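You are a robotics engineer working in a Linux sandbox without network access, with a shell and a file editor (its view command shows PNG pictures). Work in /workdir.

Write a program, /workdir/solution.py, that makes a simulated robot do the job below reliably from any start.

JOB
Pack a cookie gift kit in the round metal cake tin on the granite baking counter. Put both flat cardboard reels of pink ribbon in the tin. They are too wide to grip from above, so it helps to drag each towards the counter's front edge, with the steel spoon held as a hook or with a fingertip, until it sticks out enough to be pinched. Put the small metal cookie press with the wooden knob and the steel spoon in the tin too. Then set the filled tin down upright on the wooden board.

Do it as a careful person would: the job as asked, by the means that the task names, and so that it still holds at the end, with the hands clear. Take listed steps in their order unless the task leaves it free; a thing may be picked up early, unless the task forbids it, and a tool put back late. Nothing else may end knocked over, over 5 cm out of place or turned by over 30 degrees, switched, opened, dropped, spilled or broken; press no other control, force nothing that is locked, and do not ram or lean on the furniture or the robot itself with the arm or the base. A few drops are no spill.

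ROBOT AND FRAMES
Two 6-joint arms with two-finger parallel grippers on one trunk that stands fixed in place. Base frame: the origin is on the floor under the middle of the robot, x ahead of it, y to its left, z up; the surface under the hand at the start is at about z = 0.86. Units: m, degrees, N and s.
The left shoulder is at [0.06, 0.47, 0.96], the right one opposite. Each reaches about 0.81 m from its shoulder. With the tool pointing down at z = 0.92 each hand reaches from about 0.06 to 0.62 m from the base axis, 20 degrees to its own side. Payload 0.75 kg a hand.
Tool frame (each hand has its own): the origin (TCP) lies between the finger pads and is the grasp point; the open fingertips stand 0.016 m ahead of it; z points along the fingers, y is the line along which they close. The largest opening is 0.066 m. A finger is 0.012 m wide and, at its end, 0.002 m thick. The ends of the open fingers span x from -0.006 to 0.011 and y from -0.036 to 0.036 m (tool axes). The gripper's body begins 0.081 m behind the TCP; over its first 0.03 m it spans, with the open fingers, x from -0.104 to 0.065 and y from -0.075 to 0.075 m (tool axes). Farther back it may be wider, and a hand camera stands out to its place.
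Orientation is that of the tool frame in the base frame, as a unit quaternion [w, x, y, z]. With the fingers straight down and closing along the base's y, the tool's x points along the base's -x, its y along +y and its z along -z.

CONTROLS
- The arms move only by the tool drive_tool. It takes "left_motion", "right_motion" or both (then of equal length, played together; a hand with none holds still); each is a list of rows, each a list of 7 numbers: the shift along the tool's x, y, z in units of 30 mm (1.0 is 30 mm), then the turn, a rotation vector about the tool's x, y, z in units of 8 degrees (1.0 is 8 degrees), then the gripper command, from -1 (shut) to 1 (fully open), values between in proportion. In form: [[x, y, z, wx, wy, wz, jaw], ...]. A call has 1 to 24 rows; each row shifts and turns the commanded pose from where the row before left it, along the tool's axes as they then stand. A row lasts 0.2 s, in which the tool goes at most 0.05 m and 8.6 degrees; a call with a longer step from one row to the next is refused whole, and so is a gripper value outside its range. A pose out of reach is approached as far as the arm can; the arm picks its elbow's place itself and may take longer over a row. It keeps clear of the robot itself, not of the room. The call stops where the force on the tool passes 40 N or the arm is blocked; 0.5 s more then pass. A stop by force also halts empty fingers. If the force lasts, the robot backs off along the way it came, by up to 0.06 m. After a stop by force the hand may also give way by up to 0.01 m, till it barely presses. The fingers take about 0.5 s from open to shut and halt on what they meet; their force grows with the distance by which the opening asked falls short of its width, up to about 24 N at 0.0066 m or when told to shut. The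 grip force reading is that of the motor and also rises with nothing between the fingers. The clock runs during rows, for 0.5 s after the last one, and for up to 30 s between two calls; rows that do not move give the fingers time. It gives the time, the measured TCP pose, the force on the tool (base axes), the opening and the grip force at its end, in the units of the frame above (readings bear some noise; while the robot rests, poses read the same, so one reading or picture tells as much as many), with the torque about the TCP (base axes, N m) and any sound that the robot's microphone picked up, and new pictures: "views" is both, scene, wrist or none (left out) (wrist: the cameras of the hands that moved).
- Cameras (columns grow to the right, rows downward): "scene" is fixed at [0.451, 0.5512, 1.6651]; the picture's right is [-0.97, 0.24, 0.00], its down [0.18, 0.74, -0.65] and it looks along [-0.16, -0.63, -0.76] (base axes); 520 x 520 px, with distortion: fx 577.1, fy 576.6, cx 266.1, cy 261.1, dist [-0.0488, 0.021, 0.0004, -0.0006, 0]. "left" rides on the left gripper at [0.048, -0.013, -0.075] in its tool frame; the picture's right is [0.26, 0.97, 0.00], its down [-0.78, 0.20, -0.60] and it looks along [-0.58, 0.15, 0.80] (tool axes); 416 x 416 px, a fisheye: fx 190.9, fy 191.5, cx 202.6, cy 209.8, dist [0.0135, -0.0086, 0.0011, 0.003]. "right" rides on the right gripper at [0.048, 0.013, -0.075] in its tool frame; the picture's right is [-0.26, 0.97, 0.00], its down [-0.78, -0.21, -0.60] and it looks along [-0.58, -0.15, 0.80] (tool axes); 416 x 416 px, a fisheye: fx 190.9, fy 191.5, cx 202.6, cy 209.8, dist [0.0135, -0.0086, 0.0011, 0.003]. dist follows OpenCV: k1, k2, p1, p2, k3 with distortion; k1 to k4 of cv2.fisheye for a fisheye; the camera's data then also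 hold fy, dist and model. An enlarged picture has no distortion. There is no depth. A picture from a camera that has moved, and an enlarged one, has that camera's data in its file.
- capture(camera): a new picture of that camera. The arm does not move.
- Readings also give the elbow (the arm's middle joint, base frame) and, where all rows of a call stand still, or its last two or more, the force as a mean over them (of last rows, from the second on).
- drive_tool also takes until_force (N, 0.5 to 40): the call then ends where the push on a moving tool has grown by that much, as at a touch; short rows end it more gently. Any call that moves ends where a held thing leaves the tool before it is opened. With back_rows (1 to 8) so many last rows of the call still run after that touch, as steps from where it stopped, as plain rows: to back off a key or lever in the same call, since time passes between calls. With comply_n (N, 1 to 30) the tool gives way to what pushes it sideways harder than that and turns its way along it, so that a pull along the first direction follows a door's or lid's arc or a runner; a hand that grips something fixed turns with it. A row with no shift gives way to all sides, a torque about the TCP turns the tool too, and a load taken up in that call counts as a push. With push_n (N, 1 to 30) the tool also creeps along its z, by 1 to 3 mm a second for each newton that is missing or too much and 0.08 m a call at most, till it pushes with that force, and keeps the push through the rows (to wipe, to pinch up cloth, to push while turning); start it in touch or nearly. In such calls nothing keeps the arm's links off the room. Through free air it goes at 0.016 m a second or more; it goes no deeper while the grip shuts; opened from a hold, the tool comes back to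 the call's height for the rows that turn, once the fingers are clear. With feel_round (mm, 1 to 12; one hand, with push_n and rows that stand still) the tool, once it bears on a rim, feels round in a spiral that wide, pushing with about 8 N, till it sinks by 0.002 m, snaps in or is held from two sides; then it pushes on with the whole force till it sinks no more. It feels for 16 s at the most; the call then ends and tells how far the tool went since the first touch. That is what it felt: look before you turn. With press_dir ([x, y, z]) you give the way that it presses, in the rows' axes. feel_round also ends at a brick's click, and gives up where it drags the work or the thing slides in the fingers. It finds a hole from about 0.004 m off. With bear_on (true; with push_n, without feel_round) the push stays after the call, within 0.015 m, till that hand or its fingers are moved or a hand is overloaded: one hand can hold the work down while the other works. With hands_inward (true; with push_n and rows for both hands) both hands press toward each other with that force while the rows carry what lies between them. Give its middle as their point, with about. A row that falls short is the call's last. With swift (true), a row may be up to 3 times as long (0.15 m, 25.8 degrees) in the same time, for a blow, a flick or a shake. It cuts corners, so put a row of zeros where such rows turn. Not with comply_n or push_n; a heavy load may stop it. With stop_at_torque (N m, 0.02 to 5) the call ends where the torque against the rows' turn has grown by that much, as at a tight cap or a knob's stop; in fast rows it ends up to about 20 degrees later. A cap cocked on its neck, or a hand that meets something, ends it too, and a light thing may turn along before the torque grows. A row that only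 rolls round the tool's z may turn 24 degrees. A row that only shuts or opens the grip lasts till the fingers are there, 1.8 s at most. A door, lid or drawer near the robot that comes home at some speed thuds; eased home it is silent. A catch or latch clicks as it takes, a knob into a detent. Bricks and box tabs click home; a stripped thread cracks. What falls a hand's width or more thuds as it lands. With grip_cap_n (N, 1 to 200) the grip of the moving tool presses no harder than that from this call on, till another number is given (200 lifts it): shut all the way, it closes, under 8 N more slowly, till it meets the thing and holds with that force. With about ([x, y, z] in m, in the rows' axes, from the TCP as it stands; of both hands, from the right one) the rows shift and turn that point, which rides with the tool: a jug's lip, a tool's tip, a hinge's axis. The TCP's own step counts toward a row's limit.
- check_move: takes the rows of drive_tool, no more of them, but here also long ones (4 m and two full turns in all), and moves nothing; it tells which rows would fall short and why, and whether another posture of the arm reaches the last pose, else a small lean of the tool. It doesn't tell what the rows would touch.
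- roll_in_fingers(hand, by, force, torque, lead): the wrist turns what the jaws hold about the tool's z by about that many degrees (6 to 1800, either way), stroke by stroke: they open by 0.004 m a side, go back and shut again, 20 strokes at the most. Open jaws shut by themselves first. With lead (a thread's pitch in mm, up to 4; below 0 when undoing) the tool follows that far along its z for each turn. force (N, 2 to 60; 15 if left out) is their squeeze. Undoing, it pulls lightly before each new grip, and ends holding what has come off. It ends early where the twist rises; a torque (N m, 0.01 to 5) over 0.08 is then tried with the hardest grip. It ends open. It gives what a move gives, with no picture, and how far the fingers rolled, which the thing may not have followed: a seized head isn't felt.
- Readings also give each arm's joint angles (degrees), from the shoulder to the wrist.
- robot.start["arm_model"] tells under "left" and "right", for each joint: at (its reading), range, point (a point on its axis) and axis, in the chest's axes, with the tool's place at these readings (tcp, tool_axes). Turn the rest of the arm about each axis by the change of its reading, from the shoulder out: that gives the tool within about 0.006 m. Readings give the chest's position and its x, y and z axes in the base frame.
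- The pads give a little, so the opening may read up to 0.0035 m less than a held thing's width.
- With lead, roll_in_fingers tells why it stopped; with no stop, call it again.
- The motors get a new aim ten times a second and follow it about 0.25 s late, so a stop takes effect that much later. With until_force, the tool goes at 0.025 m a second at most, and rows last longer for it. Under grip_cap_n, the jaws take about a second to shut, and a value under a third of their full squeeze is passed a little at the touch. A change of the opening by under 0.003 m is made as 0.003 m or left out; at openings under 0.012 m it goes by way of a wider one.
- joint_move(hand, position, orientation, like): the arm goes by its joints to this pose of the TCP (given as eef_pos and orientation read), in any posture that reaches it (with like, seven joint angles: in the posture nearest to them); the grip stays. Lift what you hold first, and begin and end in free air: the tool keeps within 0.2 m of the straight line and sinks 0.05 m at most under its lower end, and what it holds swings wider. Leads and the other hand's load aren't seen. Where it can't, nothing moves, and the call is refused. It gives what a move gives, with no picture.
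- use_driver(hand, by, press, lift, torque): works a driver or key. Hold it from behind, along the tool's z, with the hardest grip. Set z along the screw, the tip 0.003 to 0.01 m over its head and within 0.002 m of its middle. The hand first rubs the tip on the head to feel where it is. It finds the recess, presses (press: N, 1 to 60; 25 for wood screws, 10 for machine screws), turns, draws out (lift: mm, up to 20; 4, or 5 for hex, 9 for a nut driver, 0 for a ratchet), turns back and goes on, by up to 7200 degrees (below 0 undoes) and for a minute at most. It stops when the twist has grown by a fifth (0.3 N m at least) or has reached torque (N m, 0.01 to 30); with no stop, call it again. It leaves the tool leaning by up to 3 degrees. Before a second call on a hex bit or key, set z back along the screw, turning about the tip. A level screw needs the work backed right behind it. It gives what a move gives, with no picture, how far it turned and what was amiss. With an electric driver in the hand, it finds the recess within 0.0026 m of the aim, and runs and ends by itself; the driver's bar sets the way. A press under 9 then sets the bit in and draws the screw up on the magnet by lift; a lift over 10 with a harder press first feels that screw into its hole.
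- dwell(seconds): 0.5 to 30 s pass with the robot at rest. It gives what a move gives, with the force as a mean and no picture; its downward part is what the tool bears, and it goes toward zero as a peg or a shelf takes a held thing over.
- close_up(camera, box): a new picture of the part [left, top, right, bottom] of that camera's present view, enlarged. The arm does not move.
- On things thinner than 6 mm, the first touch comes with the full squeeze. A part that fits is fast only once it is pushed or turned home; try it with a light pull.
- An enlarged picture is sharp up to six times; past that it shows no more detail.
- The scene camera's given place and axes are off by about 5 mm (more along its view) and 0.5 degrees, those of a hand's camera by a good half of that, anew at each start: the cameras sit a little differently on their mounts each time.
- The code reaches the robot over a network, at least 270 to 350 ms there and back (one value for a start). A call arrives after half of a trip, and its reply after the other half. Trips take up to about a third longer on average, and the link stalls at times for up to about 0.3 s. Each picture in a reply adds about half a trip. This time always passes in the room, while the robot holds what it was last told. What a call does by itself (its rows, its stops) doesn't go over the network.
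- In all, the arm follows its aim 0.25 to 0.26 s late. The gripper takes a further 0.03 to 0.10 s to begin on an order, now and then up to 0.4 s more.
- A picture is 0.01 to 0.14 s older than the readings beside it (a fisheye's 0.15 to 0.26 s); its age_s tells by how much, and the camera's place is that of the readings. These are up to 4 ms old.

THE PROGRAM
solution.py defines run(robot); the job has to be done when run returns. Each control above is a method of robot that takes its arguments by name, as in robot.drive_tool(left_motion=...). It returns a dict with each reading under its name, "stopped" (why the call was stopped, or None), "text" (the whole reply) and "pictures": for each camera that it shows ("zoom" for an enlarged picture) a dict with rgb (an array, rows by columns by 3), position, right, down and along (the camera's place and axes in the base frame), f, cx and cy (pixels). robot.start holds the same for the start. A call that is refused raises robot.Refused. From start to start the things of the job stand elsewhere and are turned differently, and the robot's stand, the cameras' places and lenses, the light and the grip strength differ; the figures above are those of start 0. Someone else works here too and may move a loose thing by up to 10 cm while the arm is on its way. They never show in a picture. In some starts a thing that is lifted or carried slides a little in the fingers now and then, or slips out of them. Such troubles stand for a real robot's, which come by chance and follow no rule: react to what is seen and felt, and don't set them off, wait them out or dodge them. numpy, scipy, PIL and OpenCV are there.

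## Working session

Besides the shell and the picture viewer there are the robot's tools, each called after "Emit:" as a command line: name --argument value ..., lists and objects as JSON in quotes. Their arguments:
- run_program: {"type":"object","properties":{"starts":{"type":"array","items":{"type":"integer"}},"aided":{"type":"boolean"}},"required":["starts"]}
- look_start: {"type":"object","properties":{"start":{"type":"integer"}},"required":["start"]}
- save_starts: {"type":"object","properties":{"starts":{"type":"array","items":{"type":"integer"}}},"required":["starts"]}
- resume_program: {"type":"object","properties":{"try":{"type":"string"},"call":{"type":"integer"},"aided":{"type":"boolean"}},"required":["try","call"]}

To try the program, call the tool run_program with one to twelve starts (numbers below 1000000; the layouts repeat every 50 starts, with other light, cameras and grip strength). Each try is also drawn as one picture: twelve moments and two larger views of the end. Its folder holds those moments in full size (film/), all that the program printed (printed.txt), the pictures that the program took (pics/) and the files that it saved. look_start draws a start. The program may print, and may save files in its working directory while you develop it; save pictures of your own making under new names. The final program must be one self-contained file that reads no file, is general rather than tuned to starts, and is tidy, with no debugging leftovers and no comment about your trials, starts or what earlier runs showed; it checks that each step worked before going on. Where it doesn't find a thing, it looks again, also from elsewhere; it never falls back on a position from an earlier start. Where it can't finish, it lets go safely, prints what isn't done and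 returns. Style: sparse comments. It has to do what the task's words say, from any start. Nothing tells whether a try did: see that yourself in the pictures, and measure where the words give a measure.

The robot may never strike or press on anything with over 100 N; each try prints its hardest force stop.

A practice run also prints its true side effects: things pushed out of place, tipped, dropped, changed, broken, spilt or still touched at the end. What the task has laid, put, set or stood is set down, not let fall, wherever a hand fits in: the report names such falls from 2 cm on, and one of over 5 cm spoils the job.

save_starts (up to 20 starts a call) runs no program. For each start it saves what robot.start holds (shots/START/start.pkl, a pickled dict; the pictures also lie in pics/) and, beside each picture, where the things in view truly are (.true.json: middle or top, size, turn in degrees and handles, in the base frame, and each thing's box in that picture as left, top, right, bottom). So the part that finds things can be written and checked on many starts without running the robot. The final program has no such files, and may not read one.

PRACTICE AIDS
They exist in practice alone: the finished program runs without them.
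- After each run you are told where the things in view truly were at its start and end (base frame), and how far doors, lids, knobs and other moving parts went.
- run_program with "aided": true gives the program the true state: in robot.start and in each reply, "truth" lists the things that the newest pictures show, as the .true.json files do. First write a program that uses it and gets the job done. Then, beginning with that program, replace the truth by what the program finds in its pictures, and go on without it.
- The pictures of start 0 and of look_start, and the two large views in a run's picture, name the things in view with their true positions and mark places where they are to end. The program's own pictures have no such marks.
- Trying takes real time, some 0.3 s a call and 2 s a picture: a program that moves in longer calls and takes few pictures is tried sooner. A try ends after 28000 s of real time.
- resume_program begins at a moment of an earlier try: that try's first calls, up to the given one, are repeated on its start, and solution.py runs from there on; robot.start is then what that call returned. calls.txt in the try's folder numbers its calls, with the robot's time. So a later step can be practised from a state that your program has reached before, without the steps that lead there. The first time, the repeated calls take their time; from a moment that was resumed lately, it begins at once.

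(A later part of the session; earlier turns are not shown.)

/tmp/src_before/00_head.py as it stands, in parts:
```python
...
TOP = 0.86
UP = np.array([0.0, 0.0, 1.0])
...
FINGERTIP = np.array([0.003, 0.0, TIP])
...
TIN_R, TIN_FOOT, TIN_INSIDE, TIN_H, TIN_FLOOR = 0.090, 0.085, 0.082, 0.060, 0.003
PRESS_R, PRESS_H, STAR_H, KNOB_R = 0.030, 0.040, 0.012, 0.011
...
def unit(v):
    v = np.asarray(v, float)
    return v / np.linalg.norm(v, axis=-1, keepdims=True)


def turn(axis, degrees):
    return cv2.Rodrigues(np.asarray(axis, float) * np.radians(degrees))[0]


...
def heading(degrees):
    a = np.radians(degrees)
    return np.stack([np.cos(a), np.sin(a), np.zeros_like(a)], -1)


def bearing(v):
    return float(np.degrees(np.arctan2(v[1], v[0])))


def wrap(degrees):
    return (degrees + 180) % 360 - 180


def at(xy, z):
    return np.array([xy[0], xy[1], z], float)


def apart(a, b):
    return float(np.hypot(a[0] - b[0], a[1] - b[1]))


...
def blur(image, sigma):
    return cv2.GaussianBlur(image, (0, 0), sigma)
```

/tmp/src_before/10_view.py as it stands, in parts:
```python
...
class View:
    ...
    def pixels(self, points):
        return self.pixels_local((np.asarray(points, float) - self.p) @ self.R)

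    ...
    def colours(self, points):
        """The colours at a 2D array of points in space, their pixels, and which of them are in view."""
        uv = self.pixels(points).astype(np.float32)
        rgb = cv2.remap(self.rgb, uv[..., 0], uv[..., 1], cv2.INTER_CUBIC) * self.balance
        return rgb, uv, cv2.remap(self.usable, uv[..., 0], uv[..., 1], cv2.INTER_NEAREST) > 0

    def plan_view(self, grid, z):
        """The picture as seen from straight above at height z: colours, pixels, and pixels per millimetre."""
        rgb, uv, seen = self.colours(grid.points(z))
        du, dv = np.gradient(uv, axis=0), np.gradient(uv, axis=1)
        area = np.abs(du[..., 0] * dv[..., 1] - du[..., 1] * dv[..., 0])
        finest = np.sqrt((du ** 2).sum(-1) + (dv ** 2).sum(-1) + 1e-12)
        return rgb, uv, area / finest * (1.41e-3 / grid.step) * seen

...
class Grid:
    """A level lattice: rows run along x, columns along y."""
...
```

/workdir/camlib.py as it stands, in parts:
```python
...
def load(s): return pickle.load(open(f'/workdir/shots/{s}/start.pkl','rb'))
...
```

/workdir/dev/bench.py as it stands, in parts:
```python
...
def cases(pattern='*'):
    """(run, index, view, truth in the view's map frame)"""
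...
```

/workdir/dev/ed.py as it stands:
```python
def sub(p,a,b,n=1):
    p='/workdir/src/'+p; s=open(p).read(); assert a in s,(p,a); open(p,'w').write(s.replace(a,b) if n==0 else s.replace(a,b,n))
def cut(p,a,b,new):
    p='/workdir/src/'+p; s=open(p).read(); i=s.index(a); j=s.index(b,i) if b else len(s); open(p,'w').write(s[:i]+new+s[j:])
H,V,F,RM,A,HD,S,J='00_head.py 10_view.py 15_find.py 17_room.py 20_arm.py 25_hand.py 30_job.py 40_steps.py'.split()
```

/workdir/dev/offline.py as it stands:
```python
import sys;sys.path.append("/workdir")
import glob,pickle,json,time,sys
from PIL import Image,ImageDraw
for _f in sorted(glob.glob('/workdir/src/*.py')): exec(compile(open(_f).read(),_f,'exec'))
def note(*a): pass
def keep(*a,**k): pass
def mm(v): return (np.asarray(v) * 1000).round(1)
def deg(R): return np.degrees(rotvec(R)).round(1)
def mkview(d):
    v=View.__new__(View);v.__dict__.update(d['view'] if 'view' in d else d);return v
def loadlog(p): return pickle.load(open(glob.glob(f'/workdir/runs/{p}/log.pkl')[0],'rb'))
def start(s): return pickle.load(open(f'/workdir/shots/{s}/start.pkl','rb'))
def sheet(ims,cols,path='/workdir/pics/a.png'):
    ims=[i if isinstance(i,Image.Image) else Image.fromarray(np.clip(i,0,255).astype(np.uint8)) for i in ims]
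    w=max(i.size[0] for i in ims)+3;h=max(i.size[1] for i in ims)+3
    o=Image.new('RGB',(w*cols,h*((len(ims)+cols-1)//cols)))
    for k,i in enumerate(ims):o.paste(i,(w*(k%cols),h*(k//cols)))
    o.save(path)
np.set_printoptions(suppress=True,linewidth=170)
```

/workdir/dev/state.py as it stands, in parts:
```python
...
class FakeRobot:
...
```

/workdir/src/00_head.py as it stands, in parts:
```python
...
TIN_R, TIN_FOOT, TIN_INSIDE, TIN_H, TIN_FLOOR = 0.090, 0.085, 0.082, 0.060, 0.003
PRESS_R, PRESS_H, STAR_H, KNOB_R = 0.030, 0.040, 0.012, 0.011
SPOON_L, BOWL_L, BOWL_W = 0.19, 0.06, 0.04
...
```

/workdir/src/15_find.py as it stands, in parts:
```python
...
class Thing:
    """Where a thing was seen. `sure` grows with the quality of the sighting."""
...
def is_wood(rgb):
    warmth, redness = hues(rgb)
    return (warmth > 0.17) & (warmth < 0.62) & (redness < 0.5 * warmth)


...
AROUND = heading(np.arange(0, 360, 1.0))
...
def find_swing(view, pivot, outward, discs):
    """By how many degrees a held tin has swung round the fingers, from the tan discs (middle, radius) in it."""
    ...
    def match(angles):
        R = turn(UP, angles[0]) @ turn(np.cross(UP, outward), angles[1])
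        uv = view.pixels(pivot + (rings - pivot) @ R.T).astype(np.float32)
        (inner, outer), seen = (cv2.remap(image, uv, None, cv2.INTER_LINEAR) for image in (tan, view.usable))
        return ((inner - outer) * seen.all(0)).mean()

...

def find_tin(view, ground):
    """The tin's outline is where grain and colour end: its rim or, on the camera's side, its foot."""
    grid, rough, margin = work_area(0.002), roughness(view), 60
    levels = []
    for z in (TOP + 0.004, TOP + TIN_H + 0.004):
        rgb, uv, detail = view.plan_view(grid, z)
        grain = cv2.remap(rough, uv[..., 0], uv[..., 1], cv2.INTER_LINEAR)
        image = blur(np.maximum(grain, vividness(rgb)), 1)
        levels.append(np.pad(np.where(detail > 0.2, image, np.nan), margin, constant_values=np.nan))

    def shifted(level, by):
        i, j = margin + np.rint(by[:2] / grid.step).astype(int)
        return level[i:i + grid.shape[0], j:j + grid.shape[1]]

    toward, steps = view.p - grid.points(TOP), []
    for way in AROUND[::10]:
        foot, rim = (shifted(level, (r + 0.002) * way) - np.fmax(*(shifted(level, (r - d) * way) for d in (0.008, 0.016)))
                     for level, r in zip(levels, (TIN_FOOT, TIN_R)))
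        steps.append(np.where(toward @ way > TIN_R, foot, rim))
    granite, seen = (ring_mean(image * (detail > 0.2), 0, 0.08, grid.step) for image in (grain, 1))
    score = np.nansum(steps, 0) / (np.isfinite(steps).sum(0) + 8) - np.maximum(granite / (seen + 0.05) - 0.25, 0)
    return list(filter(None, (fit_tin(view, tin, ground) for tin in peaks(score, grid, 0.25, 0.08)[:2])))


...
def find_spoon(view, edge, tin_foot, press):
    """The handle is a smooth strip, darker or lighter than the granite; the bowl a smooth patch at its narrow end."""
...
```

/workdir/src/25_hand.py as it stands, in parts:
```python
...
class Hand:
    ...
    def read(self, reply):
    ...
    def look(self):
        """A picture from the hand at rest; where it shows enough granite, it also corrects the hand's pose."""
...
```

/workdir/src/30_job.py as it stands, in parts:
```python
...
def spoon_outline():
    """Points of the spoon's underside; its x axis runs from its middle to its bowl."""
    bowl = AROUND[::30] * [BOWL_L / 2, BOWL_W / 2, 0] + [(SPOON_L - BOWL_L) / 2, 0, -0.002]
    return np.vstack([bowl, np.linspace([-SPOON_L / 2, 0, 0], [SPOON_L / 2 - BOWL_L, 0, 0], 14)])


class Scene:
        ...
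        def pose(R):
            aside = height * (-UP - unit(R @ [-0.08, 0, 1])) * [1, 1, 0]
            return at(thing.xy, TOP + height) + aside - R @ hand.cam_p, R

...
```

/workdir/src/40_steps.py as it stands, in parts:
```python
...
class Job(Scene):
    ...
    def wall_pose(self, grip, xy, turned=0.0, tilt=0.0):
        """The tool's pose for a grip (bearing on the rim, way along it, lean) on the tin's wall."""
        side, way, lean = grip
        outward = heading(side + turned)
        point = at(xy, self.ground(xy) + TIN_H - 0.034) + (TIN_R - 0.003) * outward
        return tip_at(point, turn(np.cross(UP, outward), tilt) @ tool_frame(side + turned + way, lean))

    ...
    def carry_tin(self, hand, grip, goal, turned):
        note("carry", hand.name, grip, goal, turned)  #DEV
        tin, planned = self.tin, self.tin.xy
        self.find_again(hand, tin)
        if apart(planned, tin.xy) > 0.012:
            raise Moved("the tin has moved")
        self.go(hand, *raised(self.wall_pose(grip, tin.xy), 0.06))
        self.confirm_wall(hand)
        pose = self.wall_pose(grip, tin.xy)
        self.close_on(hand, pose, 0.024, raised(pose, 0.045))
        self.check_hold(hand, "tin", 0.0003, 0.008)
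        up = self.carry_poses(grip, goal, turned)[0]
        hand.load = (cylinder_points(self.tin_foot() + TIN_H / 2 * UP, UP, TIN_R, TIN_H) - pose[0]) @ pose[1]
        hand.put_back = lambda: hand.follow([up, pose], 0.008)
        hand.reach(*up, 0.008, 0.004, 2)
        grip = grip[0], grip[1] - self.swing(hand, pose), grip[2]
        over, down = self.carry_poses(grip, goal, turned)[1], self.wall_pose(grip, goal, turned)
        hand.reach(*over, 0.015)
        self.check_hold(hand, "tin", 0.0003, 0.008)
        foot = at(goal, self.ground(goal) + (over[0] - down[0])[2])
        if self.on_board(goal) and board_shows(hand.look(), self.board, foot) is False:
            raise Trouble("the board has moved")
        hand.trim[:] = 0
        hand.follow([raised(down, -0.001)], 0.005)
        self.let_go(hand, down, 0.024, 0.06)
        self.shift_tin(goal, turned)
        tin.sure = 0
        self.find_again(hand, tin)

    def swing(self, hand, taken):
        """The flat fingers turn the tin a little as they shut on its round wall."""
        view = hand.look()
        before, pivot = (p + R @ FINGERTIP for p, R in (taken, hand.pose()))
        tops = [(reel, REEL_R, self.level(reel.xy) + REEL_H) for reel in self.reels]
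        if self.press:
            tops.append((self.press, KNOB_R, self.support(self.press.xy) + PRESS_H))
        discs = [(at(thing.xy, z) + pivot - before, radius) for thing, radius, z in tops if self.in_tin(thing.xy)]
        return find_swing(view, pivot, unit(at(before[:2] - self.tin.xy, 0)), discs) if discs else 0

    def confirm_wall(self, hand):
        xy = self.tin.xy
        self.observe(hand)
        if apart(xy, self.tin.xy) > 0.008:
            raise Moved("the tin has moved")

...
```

```bash
cd /workdir && python3 - <<'EOF'
exec(open('/workdir/dev/state.py').read())
import re
J=Job(FakeRobot(8)); c=J.right.chain
print(c.upper,c.fore,c.shoulder,c.to_wrist,c.range.T)
rows=[]
for run in sorted(glob.glob('runs/01[23]_start*')):
    L=pickle.load(open(run+'/log.pkl','rb')); lines=open(run+'/notes.txt').read().split('\n')
    for i,l in enumerate(lines):
        m=re.match(r'(left|right) look (\d+)',l)
        if m and ' move ' in lines[i-1]:
            F=np.array([float(x) for x in re.search(r' F \[(.*?)\]',lines[i-1]).group(1).split()])
            d=L[int(m.group(2))]; ch=getattr(J,d['hand']).chain
            w=d['read'][0]+d['read'][1]@ch.to_wrist
            rows.append((d['q'][2],np.linalg.norm(F),apart(w,ch.shoulder),run[5:],int(m.group(2))))
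q=np.array([r[:3] for r in rows])
for a in range(10,150,5):
    s=(q[:,0]>=a)&(q[:,0]<a+5)
    if s.any(): print(a,s.sum(),q[s,1].mean().round(1),q[s,1].max().round(1),q[s,2].min().round(3))
for run,ks in (('013_start11',(45,)),('013_start10',(25,)),('013_start8',(9,10))):
    L=loadlog(run)
    for k in ks:
        d=L[k]; ch=getattr(J,d['hand']).chain; w=d['read'][0]+d['read'][1]@ch.to_wrist
        print(run,k,d['q'],w.round(3),apart(w,ch.shoulder))
print(sorted(rows,key=lambda r:r[2])[:8])
EOF
```

```text
0.30584108618692823 0.30002534892905297 [ 0.0601 -0.4699  0.9601] [-0.00010325  0.00008023 -0.1997092 ] [[-175. -104.    2. -175. -105. -175.]
 [ 175.   70.  178.  175.  126.  175.]]
15 3 23.6 28.0 0.507
20 7 27.2 30.0 0.543
25 15 27.7 33.7 0.539
30 18 27.5 35.3 0.534
35 22 28.8 34.3 0.493
40 51 25.6 34.9 0.483
45 89 24.1 35.1 0.477
50 63 24.4 35.4 0.463
55 19 22.9 29.0 0.489
60 50 20.9 29.7 0.454
65 25 21.1 29.5 0.454
70 16 18.9 24.1 0.407
75 49 16.8 21.2 0.394
80 28 15.1 22.8 0.405
85 41 15.0 22.7 0.343
90 31 14.8 19.2 0.337
95 9 14.8 19.2 0.389
100 17 13.6 19.3 0.34
105 10 13.4 16.2 0.299
110 12 12.3 15.7 0.284
115 2 11.5 14.6 0.304
120 5 9.8 12.6 0.293
125 5 9.0 13.1 0.256
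130 2 8.0 10.7 0.291
135 6 8.0 11.9 0.259
140 1 6.6 6.6 0.24
145 4 9.0 12.1 0.212
013_start11 45 [ 60.6  50.1  27.4  12.5  80.9 153.1] [ 0.336 -0.019  1.172] 0.5610232283295635
013_start10 25 [42.9 43.8 42.5  2.  94.6 71.4] [ 0.463 -0.095  1.155] 0.5497308555248481
013_start8 9 [116.3 -13.9 157.1 -52.3  86.1  55.7] [-0.013 -0.322  1.025] 0.1650634996697176
013_start8 10 [101.  -13.9 160.8 -65.1  75.4  56.6] [ 0.032 -0.323  1.014] 0.1492051162110807
[(np.float64(160.8), np.float64(13.121737689803131), 0.1492051162110807, '013_start8', 10), (np.float64(157.1), np.float64(5.0099900199501395), 0.1650634996697176, '013_start8', 9), (np.float64(153.1), np.float64(12.516389255691914), 0.1905181269795873, '013_start8', 27), (np.float64(151.7), np.float64(11.547294055318762), 0.19846532547705717, '013_start11', 20), (np.float64(150.6), np.float64(5.390732788777422), 0.2003320410213275, '013_start8', 26), (np.float64(148.3), np.float64(6.029925372672534), 0.21200632086186946, '013_start11', 19), (np.float64(148.3), np.float64(12.110326172320876), 0.2150302515550617, '012_start2', 10), (np.float64(147.1), np.float64(5.961543424315552), 0.2183586583811765, '012_start2', 9)]
```

```bash
cd /workdir && cat > dev/sw.py <<'EOF'
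exec(open('/workdir/dev/offline.py').read())
import re
for run in sorted(glob.glob('runs/'+sys.argv[1]+'_start*')):
    try: L=pickle.load(open(run+'/log.pkl','rb'))
    except Exception: continue
    lines=open(run+'/notes.txt').read().split('\n')
    for i,l in enumerate(lines):
        if l.startswith('swing'):
            k=[int(m.group(2)) for m in (re.match(r'(left|right) look (\d+)',x) for x in lines[:i]) if m][-1]
            def tin(k): return next(((t['yaw'],t.get('tilt')) for t in L[k].get('truth') or [] if 'cake tin' in t['name']),None)
            a=next(filter(None,(tin(j) for j in range(k-1,0,-1))),None); b=tin(k)
            c=[x for x in lines[:i] if x.startswith('carry')][-1]
            print(run[5:],k,L[k]['hand'],l,'true',a and b and (wrap(b[0]-a[0]),b[1]),c.split('(')[1].split(')')[0][:30])
EOF
python3 dev/sw.py '01[0-3]'
```

```text
012_start2 29 right swing (-5, 0) 0.47 true (-5.0, 1) -143.77756382090132, 90, 0
012_start2 45 left swing (-6, -4) 0.12 true (-5.0, 0) 121.00005661135026, 90, 0
012_start4 38 right swing (-13, -8) 0.2 true (-12.0, 1) -142.69856837836815, 90, 0
012_start4 43 left swing (-5, -3) 0.08 true (-4.0, 1) 117.95800990773634, 90, 0
012_start5 26 right swing (-1, 1) 0.29 true (0.0, 3) -144.29191795743384, 90, 0
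012_start5 41 left swing (-5, 0) 0.16 true (-6.0, 0) 121.38333537632991, 90, 0
012_start6 31 right swing (3, -5) 0.27 true (4.0, 1) -138.06924844538767, 90, 0
012_start6 40 left swing (3, 1) 0.26 true (1.0, 1) 112.1024675753657, 90, 0
013_start10 43 right swing (3, -3) 0.27 true (4.0, 1) -139.5614148888882, 90, 0
013_start10 48 left swing (7, -1) 0.19 true (9.0, 1) 118.24948893493207, 90, 0
013_start11 36 right swing (-1, 3) 0.37 true (-1.0, 3) -144.6348660136806, 90, 0
013_start11 68 left swing (0, -2) 0.22 true (2.0, 1) 130.14640686999257, 90, 0
013_start12 32 right swing (1, 1) 0.39 true (2.0, 2) -142.16431911380903, 90, 0
013_start12 64 left swing (1, -6) 0.12 true (1.0, 5) 129.37281743513938, 90, 0
013_start8 47 right swing (4, 3) 0.4 true (4.0, 4) -145.0431714893528, 90, 0
013_start8 52 left swing (12, -8) 0.08 true (-11.0, 0) 116.50986112792991, 90, 0
013_start9 31 right swing (-4, 0) 0.48 true (-3.0, 1) -142.87983186327529, 90, 0
013_start9 67 left swing (5, -4) 0.11 true (3.0, 1) 129.24657647621555, 90, 0
```

```bash
cd /workdir && python3 - <<'EOF'
exec(open('/workdir/dev/offline.py').read())
ims=[];ms=[]
for run,k in (('013_start8',52),('012_start4',43),('013_start9',67),('013_start12',64)):
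    v=mkview(loadlog(run)[k]); rgb=v.rgb*v.balance
    tan=(is_wood(rgb) * np.clip((rgb[..., 1] - rgb[..., 2]) / 45, 0, 1))
    ims.append(rgb); ms.append(np.dstack([tan*255,tan*255,v.usable*80]))
sheet(ims+ms,4)
EOF
```

```text
(no output)
```

View /workdir/pics/a.png

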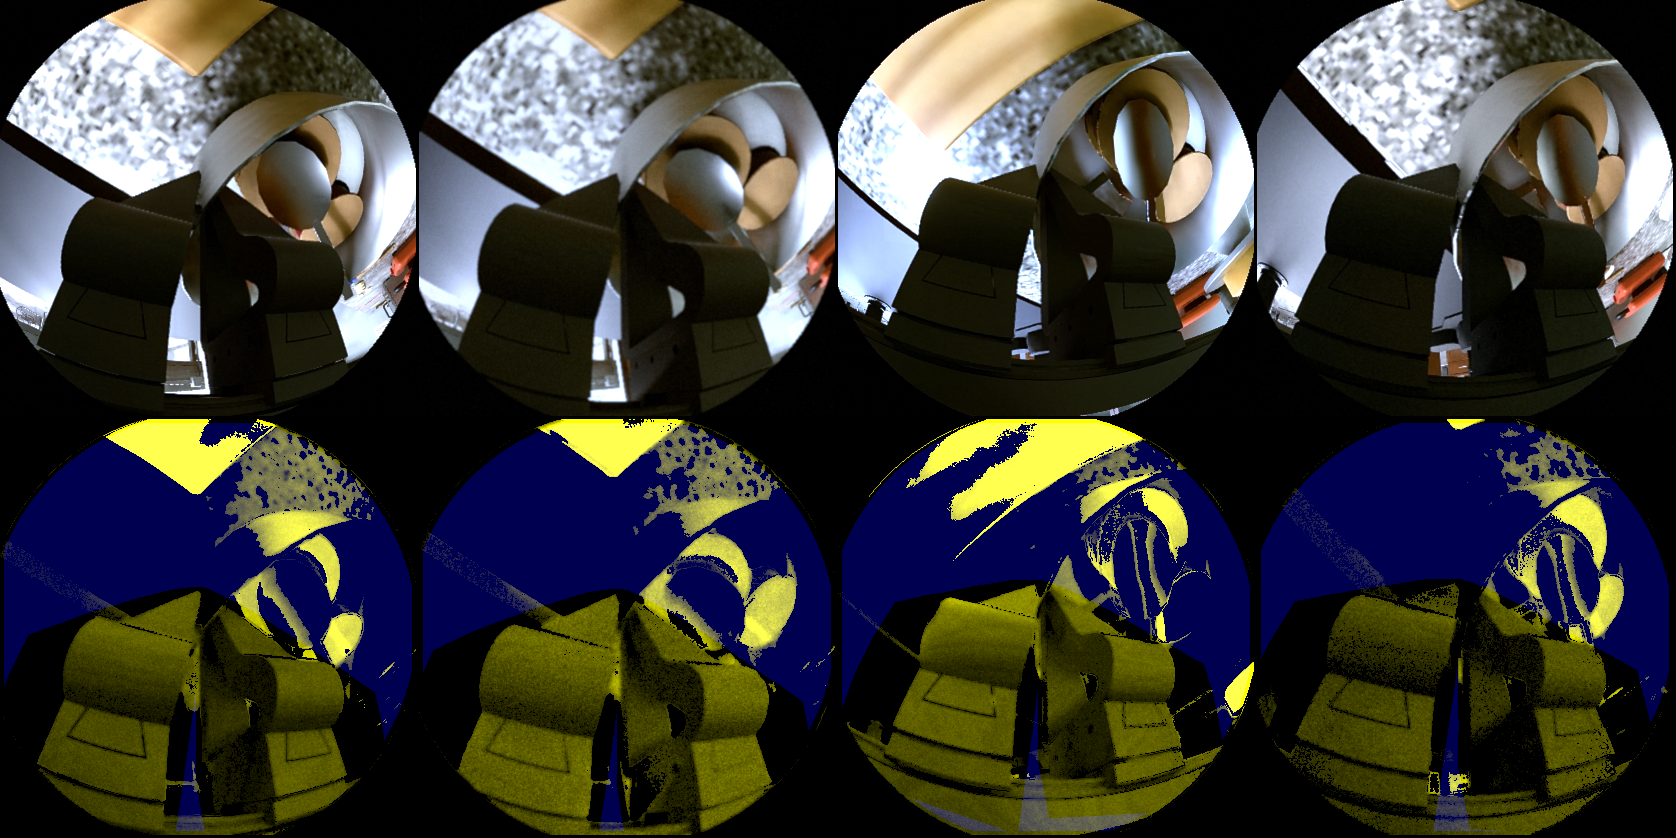

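```bash
cd /workdir && cat > dev/sw2.py <<'EOF'
exec(open('/workdir/dev/offline.py').read())
import re
def find_swing2(view, pivot, outward):
    image = blur(np.sqrt(view.rgb * view.balance + 10), 0.8)
    slopes = np.dstack(np.gradient(image, axis=(1, 0)))
    arc = heading(bearing(outward) + np.arange(0, 360, 2.0))
    rim = (TIN_R - RR) * arc - (TIN_R - 0.003) * outward + 0.034 * UP

    def match(fit):
        R = turn(UP, fit[0]) @ turn(np.cross(UP, outward), fit[1])
        uv = view.pixels(pivot + (rim + fit[2] * UP + fit[3]*outward) @ R.T).astype(np.float32)[None]
        step = np.roll(uv, 1, 1) - np.roll(uv, -1, 1)
        length = np.linalg.norm(step, axis=-1)
        way = step / length[..., None]
        g = np.dstack([cv2.remap(slopes[..., i:i + 3], uv, None, cv2.INTER_LINEAR) for i in (0, 3)]).reshape(-1, 2, 3)
        along = np.linalg.norm(np.einsum("nk,nkc->nc", way[0], g), axis=1)
        across = np.linalg.norm(np.einsum("nk,nkc->nc", way[0, :, ::-1] * [1, -1], g), axis=1)
        seen = cv2.remap(view.usable, uv, None, cv2.INTER_NEAREST)[0]
        w = np.sqrt(length[0]) * seen
        return (np.tanh(np.maximum(across - 2 * along, 0) / SC) * w).sum() / (w.sum() + 20)
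    slopes=np.ascontiguousarray(slopes)
    fits = list(itertools.product(range(-16, 17), range(-9, 10,1), (-0.003, 0, 0.003),(-0.0015,0,0.0015)))
    sc = np.array([match(f) for f in fits]); b=fits[sc.argmax()]
    other=max(s for s,f in zip(sc,fits) if abs(f[0]-b[0])>4)
    R = turn(UP, b[0]) @ turn(np.cross(UP, outward), b[1])
    return b, sc.max(), other, view.pixels(pivot + (rim + b[2] * UP+b[3]*outward) @ R.T)
RR=0.001; SC=1.0
ims=[]
for run in sorted(glob.glob('runs/'+sys.argv[1]+'_start*')):
    try: L=pickle.load(open(run+'/log.pkl','rb'))
    except Exception: continue
    lines=open(run+'/notes.txt').read().split('\n')
    for i,l in enumerate(lines):
        if l.startswith('swing'):
            k=[int(m.group(2)) for m in (re.match(r'(left|right) look (\d+)',x) for x in lines[:i]) if m][-1]
            def tin(k): return next(((t['yaw'],t.get('tilt')) for t in L[k].get('truth') or [] if 'cake tin' in t['name']),None)
            a=next(filter(None,(tin(j) for j in range(k-1,0,-1))),None); b=tin(k)
            c=[x for x in lines[:i] if x.startswith('carry')][-1]
            side=float(c.split('(')[1].split(',')[0]); p,R=L[k]['pose']; v=mkview(L[k]); t0=time.time()
            r=find_swing2(v,p+R@FINGERTIP,heading(side))
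            print(run[5:],k,l,'true',a and b and (wrap(b[0]-a[0]),b[1]),r[0],round(r[1],2),round(r[2],2),round(time.time()-t0,1))
            im=np.clip(v.rgb*v.balance,0,255).astype(np.uint8).copy()
            for u in r[3]: cv2.circle(im,(int(round(u[0])),int(round(u[1]))),0,(255,0,0),-1)
            ims.append(im[:300,150:])
sheet(ims,6)
EOF
python3 dev/sw2.py '01[0-3]'
```

```text
012_start2 29 swing (-5, 0) 0.47 true (-5.0, 1) (-4, 3, -0.003, 0) 0.73 0.45 8.6
012_start2 45 swing (-6, -4) 0.12 true (-5.0, 0) (-4, 5, -0.003, 0) 0.54 0.43 8.2
012_start4 38 swing (-13, -8) 0.2 true (-12.0, 1) (-13, 2, -0.003, 0.0015) 0.81 0.55 8.2
012_start4 43 swing (-5, -3) 0.08 true (-4.0, 1) (-1, 0, -0.003, 0.0015) 0.48 0.38 8.5
012_start5 26 swing (-1, 1) 0.29 true (0.0, 3) (0, 4, -0.003, 0) 0.57 0.38 8.8
012_start5 41 swing (-5, 0) 0.16 true (-6.0, 0) (-4, 2, -0.003, -0.0015) 0.6 0.32 8.4
012_start6 31 swing (3, -5) 0.27 true (4.0, 1) (4, 9, -0.003, 0) 0.65 0.59 8.0
012_start6 40 swing (3, 1) 0.26 true (1.0, 1) (3, 3, -0.003, 0.0015) 0.61 0.36 8.8
013_start10 43 swing (3, -3) 0.27 true (4.0, 1) (5, 6, 0, 0.0015) 0.76 0.48 8.4
013_start10 48 swing (7, -1) 0.19 true (9.0, 1) (9, 3, 0, 0.0015) 0.56 0.4 8.4
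013_start11 36 swing (-1, 3) 0.37 true (-1.0, 3) (-1, 6, 0.003, 0) 0.75 0.47 8.0
013_start11 68 swing (0, -2) 0.22 true (2.0, 1) (3, 4, -0.003, 0.0015) 0.6 0.35 8.0
013_start12 32 swing (1, 1) 0.39 true (2.0, 2) (1, 5, 0.003, 0) 0.76 0.47 8.1
013_start12 64 swing (1, -6) 0.12 true (1.0, 5) (3, -4, -0.003, 0) 0.71 0.46 8.1
013_start8 47 swing (4, 3) 0.4 true (4.0, 4) (4, 3, 0.003, 0.0015) 0.71 0.39 8.6
013_start8 52 swing (12, -8) 0.08 true (-11.0, 0) (-9, 1, -0.003, 0.0015) 0.68 0.42 9.1
013_start9 31 swing (-4, 0) 0.48 true (-3.0, 1) (-6, 4, -0.003, 0) 0.78 0.6 8.1
013_start9 67 swing (5, -4) 0.11 true (3.0, 1) (6, 8, 0, 0) 0.62 0.41 8.0
```

View /workdir/pics/a.png

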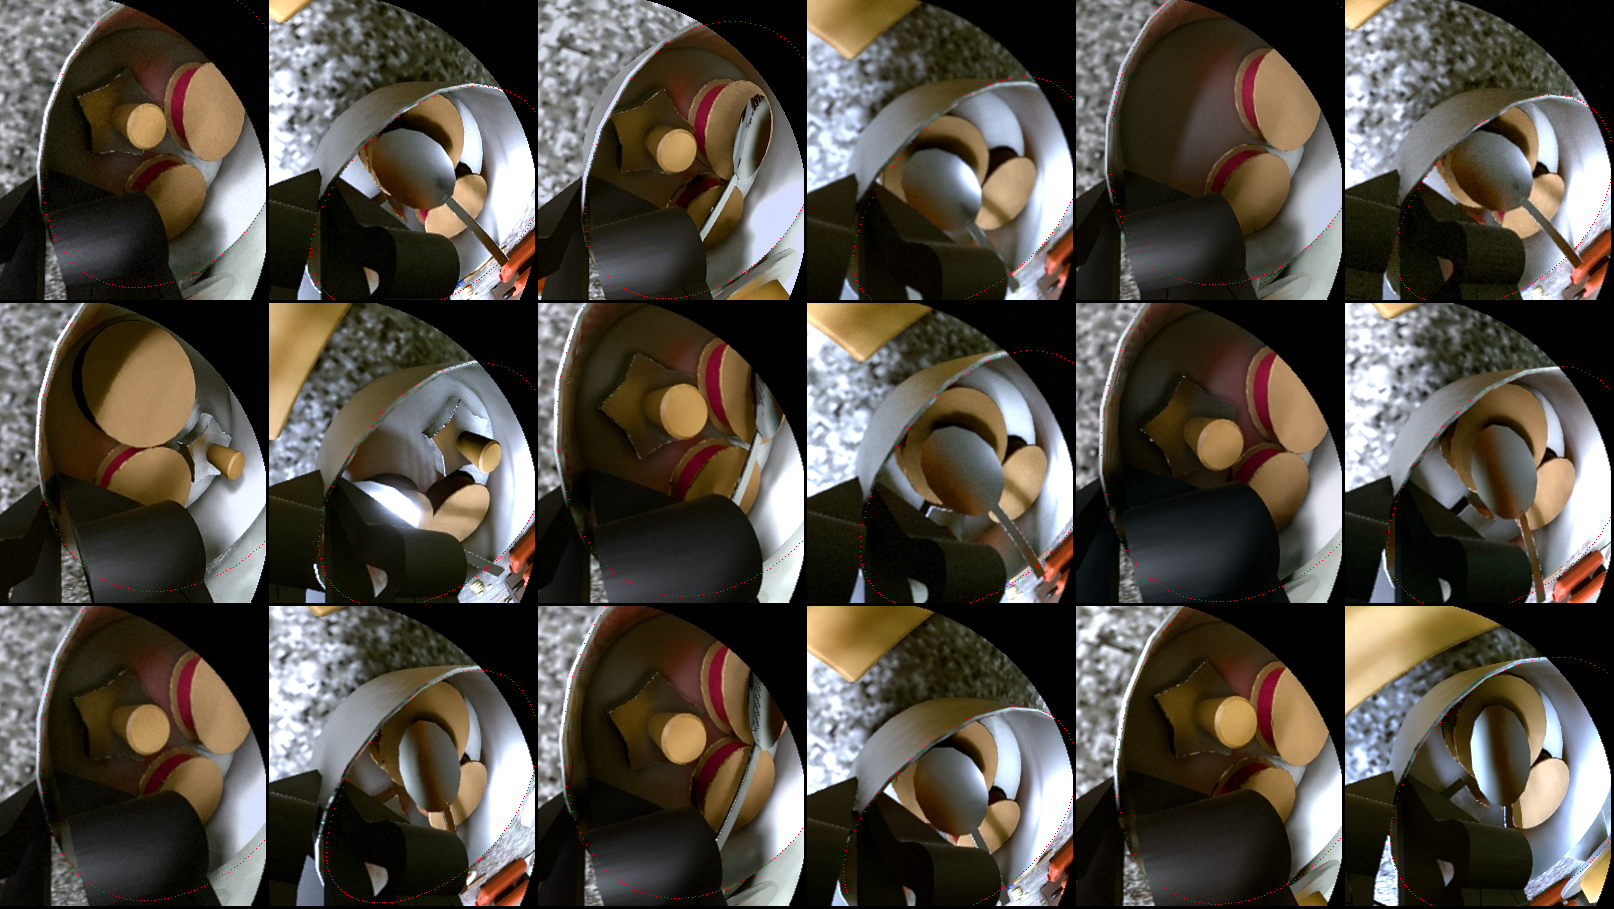

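```bash
cd /workdir && cat > /tmp/e2.py <<'EOF'
exec(open('/workdir/dev/ed.py').read())
cut(F,'def find_swing','def find_tin(', '''def find_swing(view, pivot, outward):
    """By how many degrees a tin that is held by its wall has swung round the fingers, from the line of its rim."""
    slopes = np.gradient(blur(np.sqrt(view.rgb * view.balance + 10), 0.8), axis=(1, 0))
    rim = (TIN_R - 0.001) * AROUND[::2] - (TIN_R - 0.003) * outward + RIM_OVER_TIP * UP
    fits = list(itertools.product(range(-16, 17), range(-3, 8), (-0.004, -0.001, 0.002)))
    rims = [(rim + rise * UP) @ (turn(UP, swing) @ turn(np.cross(UP, outward), tilt)).T for swing, tilt, rise in fits]
    uv = view.pixels(pivot + rims).astype(np.float32)
    way = np.roll(uv, 1, 1) - np.roll(uv, -1, 1)
    weight = np.sqrt(np.linalg.norm(way, axis=-1)) * cv2.remap(view.usable, uv, None, cv2.INTER_NEAREST)
    u, v = np.split(unit(way), 2, axis=-1)
    du, dv = (cv2.remap(slope, uv, None, cv2.INTER_LINEAR) for slope in slopes)
    across, along = (np.linalg.norm(slope, axis=-1) for slope in (du * v - dv * u, du * u + dv * v))
    match = (np.tanh(np.maximum(across - 2 * along, 0)) * weight).sum(1) / (weight.sum(1) + 20)
    note("swing", fits[match.argmax()], round(match.max(), 2))  #DEV
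    return fits[match.argmax()][0] if match.max() > 0.35 else 0


''')
sub(H,"PRESS_R, PRESS_H","RIM_OVER_TIP = 0.034\nPRESS_R, PRESS_H")
sub(J,"TIN_H - 0.034)","TIN_H - RIM_OVER_TIP)")
cut(J,'    def swing(self','    def confirm_wall','')
sub(J,'''        grip = grip[0], grip[1] - self.swing(hand, pose), grip[2]
''','''        view, (p, R) = hand.look(), hand.pose()
        grip = grip[0], grip[1] - find_swing(view, p + R @ FINGERTIP, heading(grip[0])), grip[2]
''')
EOF
python3 /tmp/e2.py && cat > dev/sw2.py <<'EOF'
exec(open('/workdir/dev/offline.py').read())
import re
out=[]
def note(*a): out.append(a)
for run in sorted(glob.glob('runs/'+sys.argv[1]+'_start*')):
    try: L=pickle.load(open(run+'/log.pkl','rb'))
    except Exception: continue
    lines=open(run+'/notes.txt').read().split('\n')
    for i,l in enumerate(lines):
        if l.startswith('swing'):
            k=[int(m.group(2)) for m in (re.match(r'(left|right) look (\d+)',x) for x in lines[:i]) if m][-1]
            def tin(k): return next(((t['yaw'],t.get('tilt')) for t in L[k].get('truth') or [] if 'cake tin' in t['name']),None)
            a=next(filter(None,(tin(j) for j in range(k-1,0,-1))),None); b=tin(k)
            c=[x for x in lines[:i] if x.startswith('carry')][-1]
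            side=float(c.split('(')[1].split(',')[0]); p,R=L[k]['pose']; v=mkview(L[k]); t0=time.time()
            r=find_swing(v,p+R@FINGERTIP,heading(side))
            print(run[5:],k,'true',a and b and (wrap(b[0]-a[0]),b[1]),out[-1],round(time.time()-t0,1))
EOF
python3 dev/sw2.py '01[0-3]'
```

```text
012_start2 29 true (-5.0, 1) ('swing', (-5, 3, -0.004), np.float64(0.78)) 0.1
012_start2 45 true (-5.0, 0) ('swing', (-5, 6, -0.004), np.float64(0.57)) 0.1
012_start4 38 true (-12.0, 1) ('swing', (-12, 2, -0.004), np.float64(0.76)) 0.1
012_start4 43 true (-4.0, 1) ('swing', (1, 0, -0.004), np.float64(0.45)) 0.1
012_start5 26 true (0.0, 3) ('swing', (0, 4, -0.004), np.float64(0.63)) 0.1
012_start5 41 true (-6.0, 0) ('swing', (-4, 1, -0.001), np.float64(0.54)) 0.1
012_start6 31 true (4.0, 1) ('swing', (5, 7, 0.002), np.float64(0.61)) 0.1
012_start6 40 true (1.0, 1) ('swing', (4, 3, -0.004), np.float64(0.61)) 0.1
013_start10 43 true (4.0, 1) ('swing', (6, 7, 0.002), np.float64(0.71)) 0.1
013_start10 48 true (9.0, 1) ('swing', (10, 4, -0.004), np.float64(0.59)) 0.1
013_start11 36 true (-1.0, 3) ('swing', (0, 6, -0.004), np.float64(0.72)) 0.1
013_start11 68 true (2.0, 1) ('swing', (2, 4, -0.004), np.float64(0.63)) 0.1
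013_start12 32 true (2.0, 2) ('swing', (1, 5, 0.002), np.float64(0.76)) 0.1
013_start12 64 true (1.0, 5) ('swing', (4, 3, 0.002), np.float64(0.58)) 0.1
013_start8 47 true (4.0, 4) ('swing', (5, 5, -0.001), np.float64(0.64)) 0.1
013_start8 52 true (-11.0, 0) ('swing', (-9, 2, -0.004), np.float64(0.66)) 0.1
013_start9 31 true (-3.0, 1) ('swing', (-6, 4, -0.001), np.float64(0.77)) 0.1
013_start9 67 true (3.0, 1) ('swing', (6, 6, -0.004), np.float64(0.56)) 0.1
```

```bash
cd /workdir && cat dev/bench.py; cat /tmp/br.py; ls dev; grep -n "seen spoon\|^survey" runs/013_start1[12]/notes.txt | sed 's/np.float64//g; s/array//g' | sed "s/('tin.*('spoon'/('spoon'/; s/('reel.*//" | head -12; grep -n -B3 "MOVED the spoon" runs/013_start1[12]/notes.txt | grep look | cut -c1-110
```

```text
exec(open('/workdir/dev/offline.py').read())
import os
def cases(pattern='*'):
    """(run, index, view, truth in the view's map frame)"""
    for f in sorted(glob.glob(f'/workdir/runs/{pattern}/log.pkl')):
        run=f.split('/')[-2]
        if int(run[:3])<6: continue
        L=pickle.load(open(f,'rb'))
        looks=[(k,d) for k,d in enumerate(L) if d['tag']=='look' and d.get('truth') and 'balance' in d['view']]
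        if not looks: continue
        cache=f'/workdir/runs/{run}/frame.pkl'
        if not os.path.exists(cache):
            A,B=[],[]
            for k,d in looks:
                v=mkview(d)
                if not v.located: continue
                for name,found in (('reel',[t for t in find_reels(v,lambda xy:TOP) if t.sure>0.15]),('press',[t for t in find_press(v,lambda xy:TOP) if t.sure>0.18])):
                    for t in found:
                        for x in d['truth']:
                            if name in x['name'] and apart(x['centre'],t.xy)<0.025 and abs(x['centre'][2]-(0.871 if name=='reel' else 0.88))<0.002:
                                A.append(x['centre'][:2]); B.append(t.xy)
            A,B=np.array(A),np.array(B)
            if len(A)<3: continue
            a,b=A@[1,1j],B@[1,1j]
            s=1+((b-b.mean()-(a-a.mean()))*np.conj(a-a.mean())).sum()/((abs(a-a.mean())**2).sum()+0.003)
            pickle.dump((s,b.mean()-s*a.mean()),open(cache,'wb'))
        s,o=pickle.load(open(cache,'rb'))
        known={}
        for k,d in looks:
            T={}
            for x in d['truth']:
                if 'centre' in x:
                    z=s*(x['centre'][0]+1j*x['centre'][1])+o
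                    T.setdefault(x['name'].split()[-1],[]).append(dict(x,xy=np.array([z.real,z.imag]),z=x['centre'][2]))
            v=mkview(d)
            if run[:3]=="006": v.adapt()
            yield run,k,v,T
def visible(v,xy,r,z):
    return v.colours((at(xy,z)+r*AROUND[::5])[:,None])[2].mean()
exec(open('/workdir/dev/bench.py').read())
if len(sys.argv)>2: exec(open(sys.argv[2]).read())
R={'reel':[],'press':[]}
for run,k,v,T in cases(sys.argv[1]):
    tin=T.get('tin',[None])[0]
    level=lambda xy: (tin['z']-0.027) if tin and apart(xy,tin['xy'])<0.09 else TOP
    board=T.get('board',[None])[0]
    for name,f,r,h in (('reel',find_reels,REEL_R,REEL_H),('press',find_press,KNOB_R+0.01,PRESS_H)):
        found=[t for t in f(v,level) if not (tin and 0.065<apart(t.xy,tin['xy'])<0.11)]; tr=[x for x in T.get(name,[]) if x['tilt']%172<9 and x['z']<0.9]
        for x in tr:
            g=[t for t in found if apart(t.xy,x['xy'])<0.012]
            found=[t for t in found if t not in g]
            R[name].append((1,run[:3]+run[9:],k,round(g[0].sure,2) if g else 0,round(visible(v,x['xy'],r,TOP+h),2),round(sharpness(v,at(x['xy'],TOP+h)),2),bool(tin and apart(x['xy'],tin['xy'])<0.09)))
        for t in found: R[name].append((0,run[:3]+run[9:],k,round(t.sure,2),t.xy.round(2).tolist(),round(apart(t.xy,tin['xy']),3) if tin else None))
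for name,rows in R.items():
    ok=[x for x in rows if x[0] and x[4]>0.9 and x[5]>0.4]
    print(name,len(ok),'sure',np.percentile([x[3] for x in ok],[2,10,25,50,90]),'missed',[x[1:3]+x[5:] for x in ok if x[3]==0][:14])
    print(' false',[x[1:] for x in sorted([x for x in rows if not x[0]],key=lambda x:-x[3])[:10]])
base.py
bench.py
cam_part.py
devtools.py
e1.py
e2.py
e3.py
e4.py
e5.py
e6.py
e7.py
ed.py
fitfinger.py
m.sh
n.sh
offline.py
plotlib.py
show.py
state.py
sw.py
sw2.py
tr.py
runs/013_start11/notes.txt:19:survey [-0.01   0.216] [('spoon', ([0.2935, 0.0275]), 1.76, -180), 
runs/013_start11/notes.txt:146:  seen spoon [0.2956 0.0296] 178 1.34 gone 2.9
runs/013_start11/notes.txt:187:  seen spoon [0.3585 0.0245] -2 1.6 gone 63.2
runs/013_start11/notes.txt:197:  seen spoon [0.3554 0.0236] -3 1.59 gone 3.2
runs/013_start11/notes.txt:274:survey [-0.01   0.216] [('spoon', ([0.2936, 0.0263]), 1.7, 180), 
runs/013_start11/notes.txt:285:  seen spoon [0.2933 0.0268] 180 1.57 gone 0.6
runs/013_start11/notes.txt:320:survey [-0.01   0.216] [('spoon', ([0.2966, 0.0272]), 1.7, 178), 
runs/013_start11/notes.txt:331:  seen spoon [0.2926 0.0263] 178 1.55 gone 4.1
runs/013_start11/notes.txt:365:survey [-0.01   0.216] [('spoon', ([0.2954, 0.0232]), 1.74, 178), 
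runs/013_start11/notes.txt:382:  seen spoon [0.2945 0.0243] 177 1.69 gone 1.4
runs/013_start12/notes.txt:19:survey [0.006 0.21 ] [('spoon', ([0.2835, 0.0285]), 1.78, 179), 
runs/013_start12/notes.txt:73:  seen spoon [0.2888 0.0306] 176 1.32 gone 5.7
```

```bash
cd /workdir && for s in 11 12; do grep -n "look \|seen spoon" runs/013_start$s/notes.txt | grep -B1 "seen spoon.* -[0-9] " | grep look | cut -c1-70; done; cat > dev/bs.py <<'EOF'
exec(open('/workdir/dev/bench.py').read())
import re
rows=[]
for run,k,v,T in cases(sys.argv[1]):
    if not v.located: continue
    line=[l for l in open(f'/workdir/runs/{run}/notes.txt') if l.startswith('survey')][0]
    edge=np.poly1d([float(x) for x in re.search(r'\[(.*?)\]',line).group(1).split()])
    sp=T.get('spoon',[None])[0]; tin=T.get('tin',[None])[0]; pr=T.get('press',[None])[0]
    if sp is None or sp['z']>0.87: continue
    vis=v.colours((at(sp['xy'],TOP)+spoon_outline()@turn(UP,sp['yaw']).T)[:,None])[2].mean()
    if vis<0.5: continue
    f=find_spoon(v,edge,at(tin['xy'],TOP) if tin else np.array([2,2,TOP]),pr and Thing(pr['xy']))
    if f: rows.append((run,k,round(vis,2),round(f[0].sure,2),round(1000*apart(f[0].xy,sp['xy'])),round(wrap(f[0].yaw-sp['yaw']))))
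bad=[r for r in rows if r[4]>12 or abs(r[5])>8]
print(len(rows),'good sure',np.percentile([r[3] for r in rows if r not in bad],[5,25,50,75,95]).round(2))
print(sorted(bad,key=lambda r:-r[3])[:16])
EOF
time python3 dev/bs.py '013_start1[12]'
```

```text
183:right look 29 166 pos [ 0.3876 -0.0212  0.9506] surprise [-0.9  0.
193:right look 30 172 pos [ 0.3881 -0.0203  0.954 ] surprise [-0.3  0.
158:right look 23 133 pos [ 0.3845 -0.0222  0.9541] surprise [ 0.8 -0.
169:right look 24 146 pos [ 0.3793 -0.0225  0.949 ] surprise [ 0.1 -0.
46 good sure [1.27 1.54 1.65 1.69 1.76]
[('013_start11', 29, np.float64(0.65), 1.6, 66, 178), ('013_start11', 30, np.float64(0.65), 1.59, 63, 177), ('013_start12', 23, np.float64(0.65), 1.58, 63, 177), ('013_start12', 24, np.float64(0.65), 1.57, 62, 176), ('013_start11', 8, np.float64(0.54), 1.02, 336, 154), ('013_start12', 13, np.float64(0.69), 0.91, 24, -178), ('013_start12', 27, np.float64(0.5), 0.88, 100, -89), ('013_start11', 59, np.float64(1.0), 0.87, 59, 14), ('013_start11', 61, np.float64(1.0), 0.83, 65, 18), ('013_start12', 14, np.float64(0.54), 0.82, 74, 72), ('013_start11', 9, np.float64(1.0), 0.8, 275, 2), ('013_start12', 17, np.float64(1.0), 0.7, 50, -12), ('013_start12', 9, np.float64(1.0), 0.61, 163, -35), ('013_start11', 19, np.float64(1.0), 0.48, 235, 144)]
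real	0m31.468s
user	0m45.054s
sys	0m2.101s
```

```bash
cd /workdir && python3 - <<'EOF'
exec(open('/workdir/dev/offline.py').read())
ims=[]
for run,k in (('013_start11',29),('013_start12',23)):
    v=mkview(loadlog(run)[k]); g=Grid(0.17,0.47,-0.08,0.12,0.0007)
    rgb,_,det=v.plan_view(g,TOP+0.004); rgb[det<0.3]*=0.4; ims+= [v.rgb,rgb]
sheet(ims,4)
EOF
```

```text
(no output)
```

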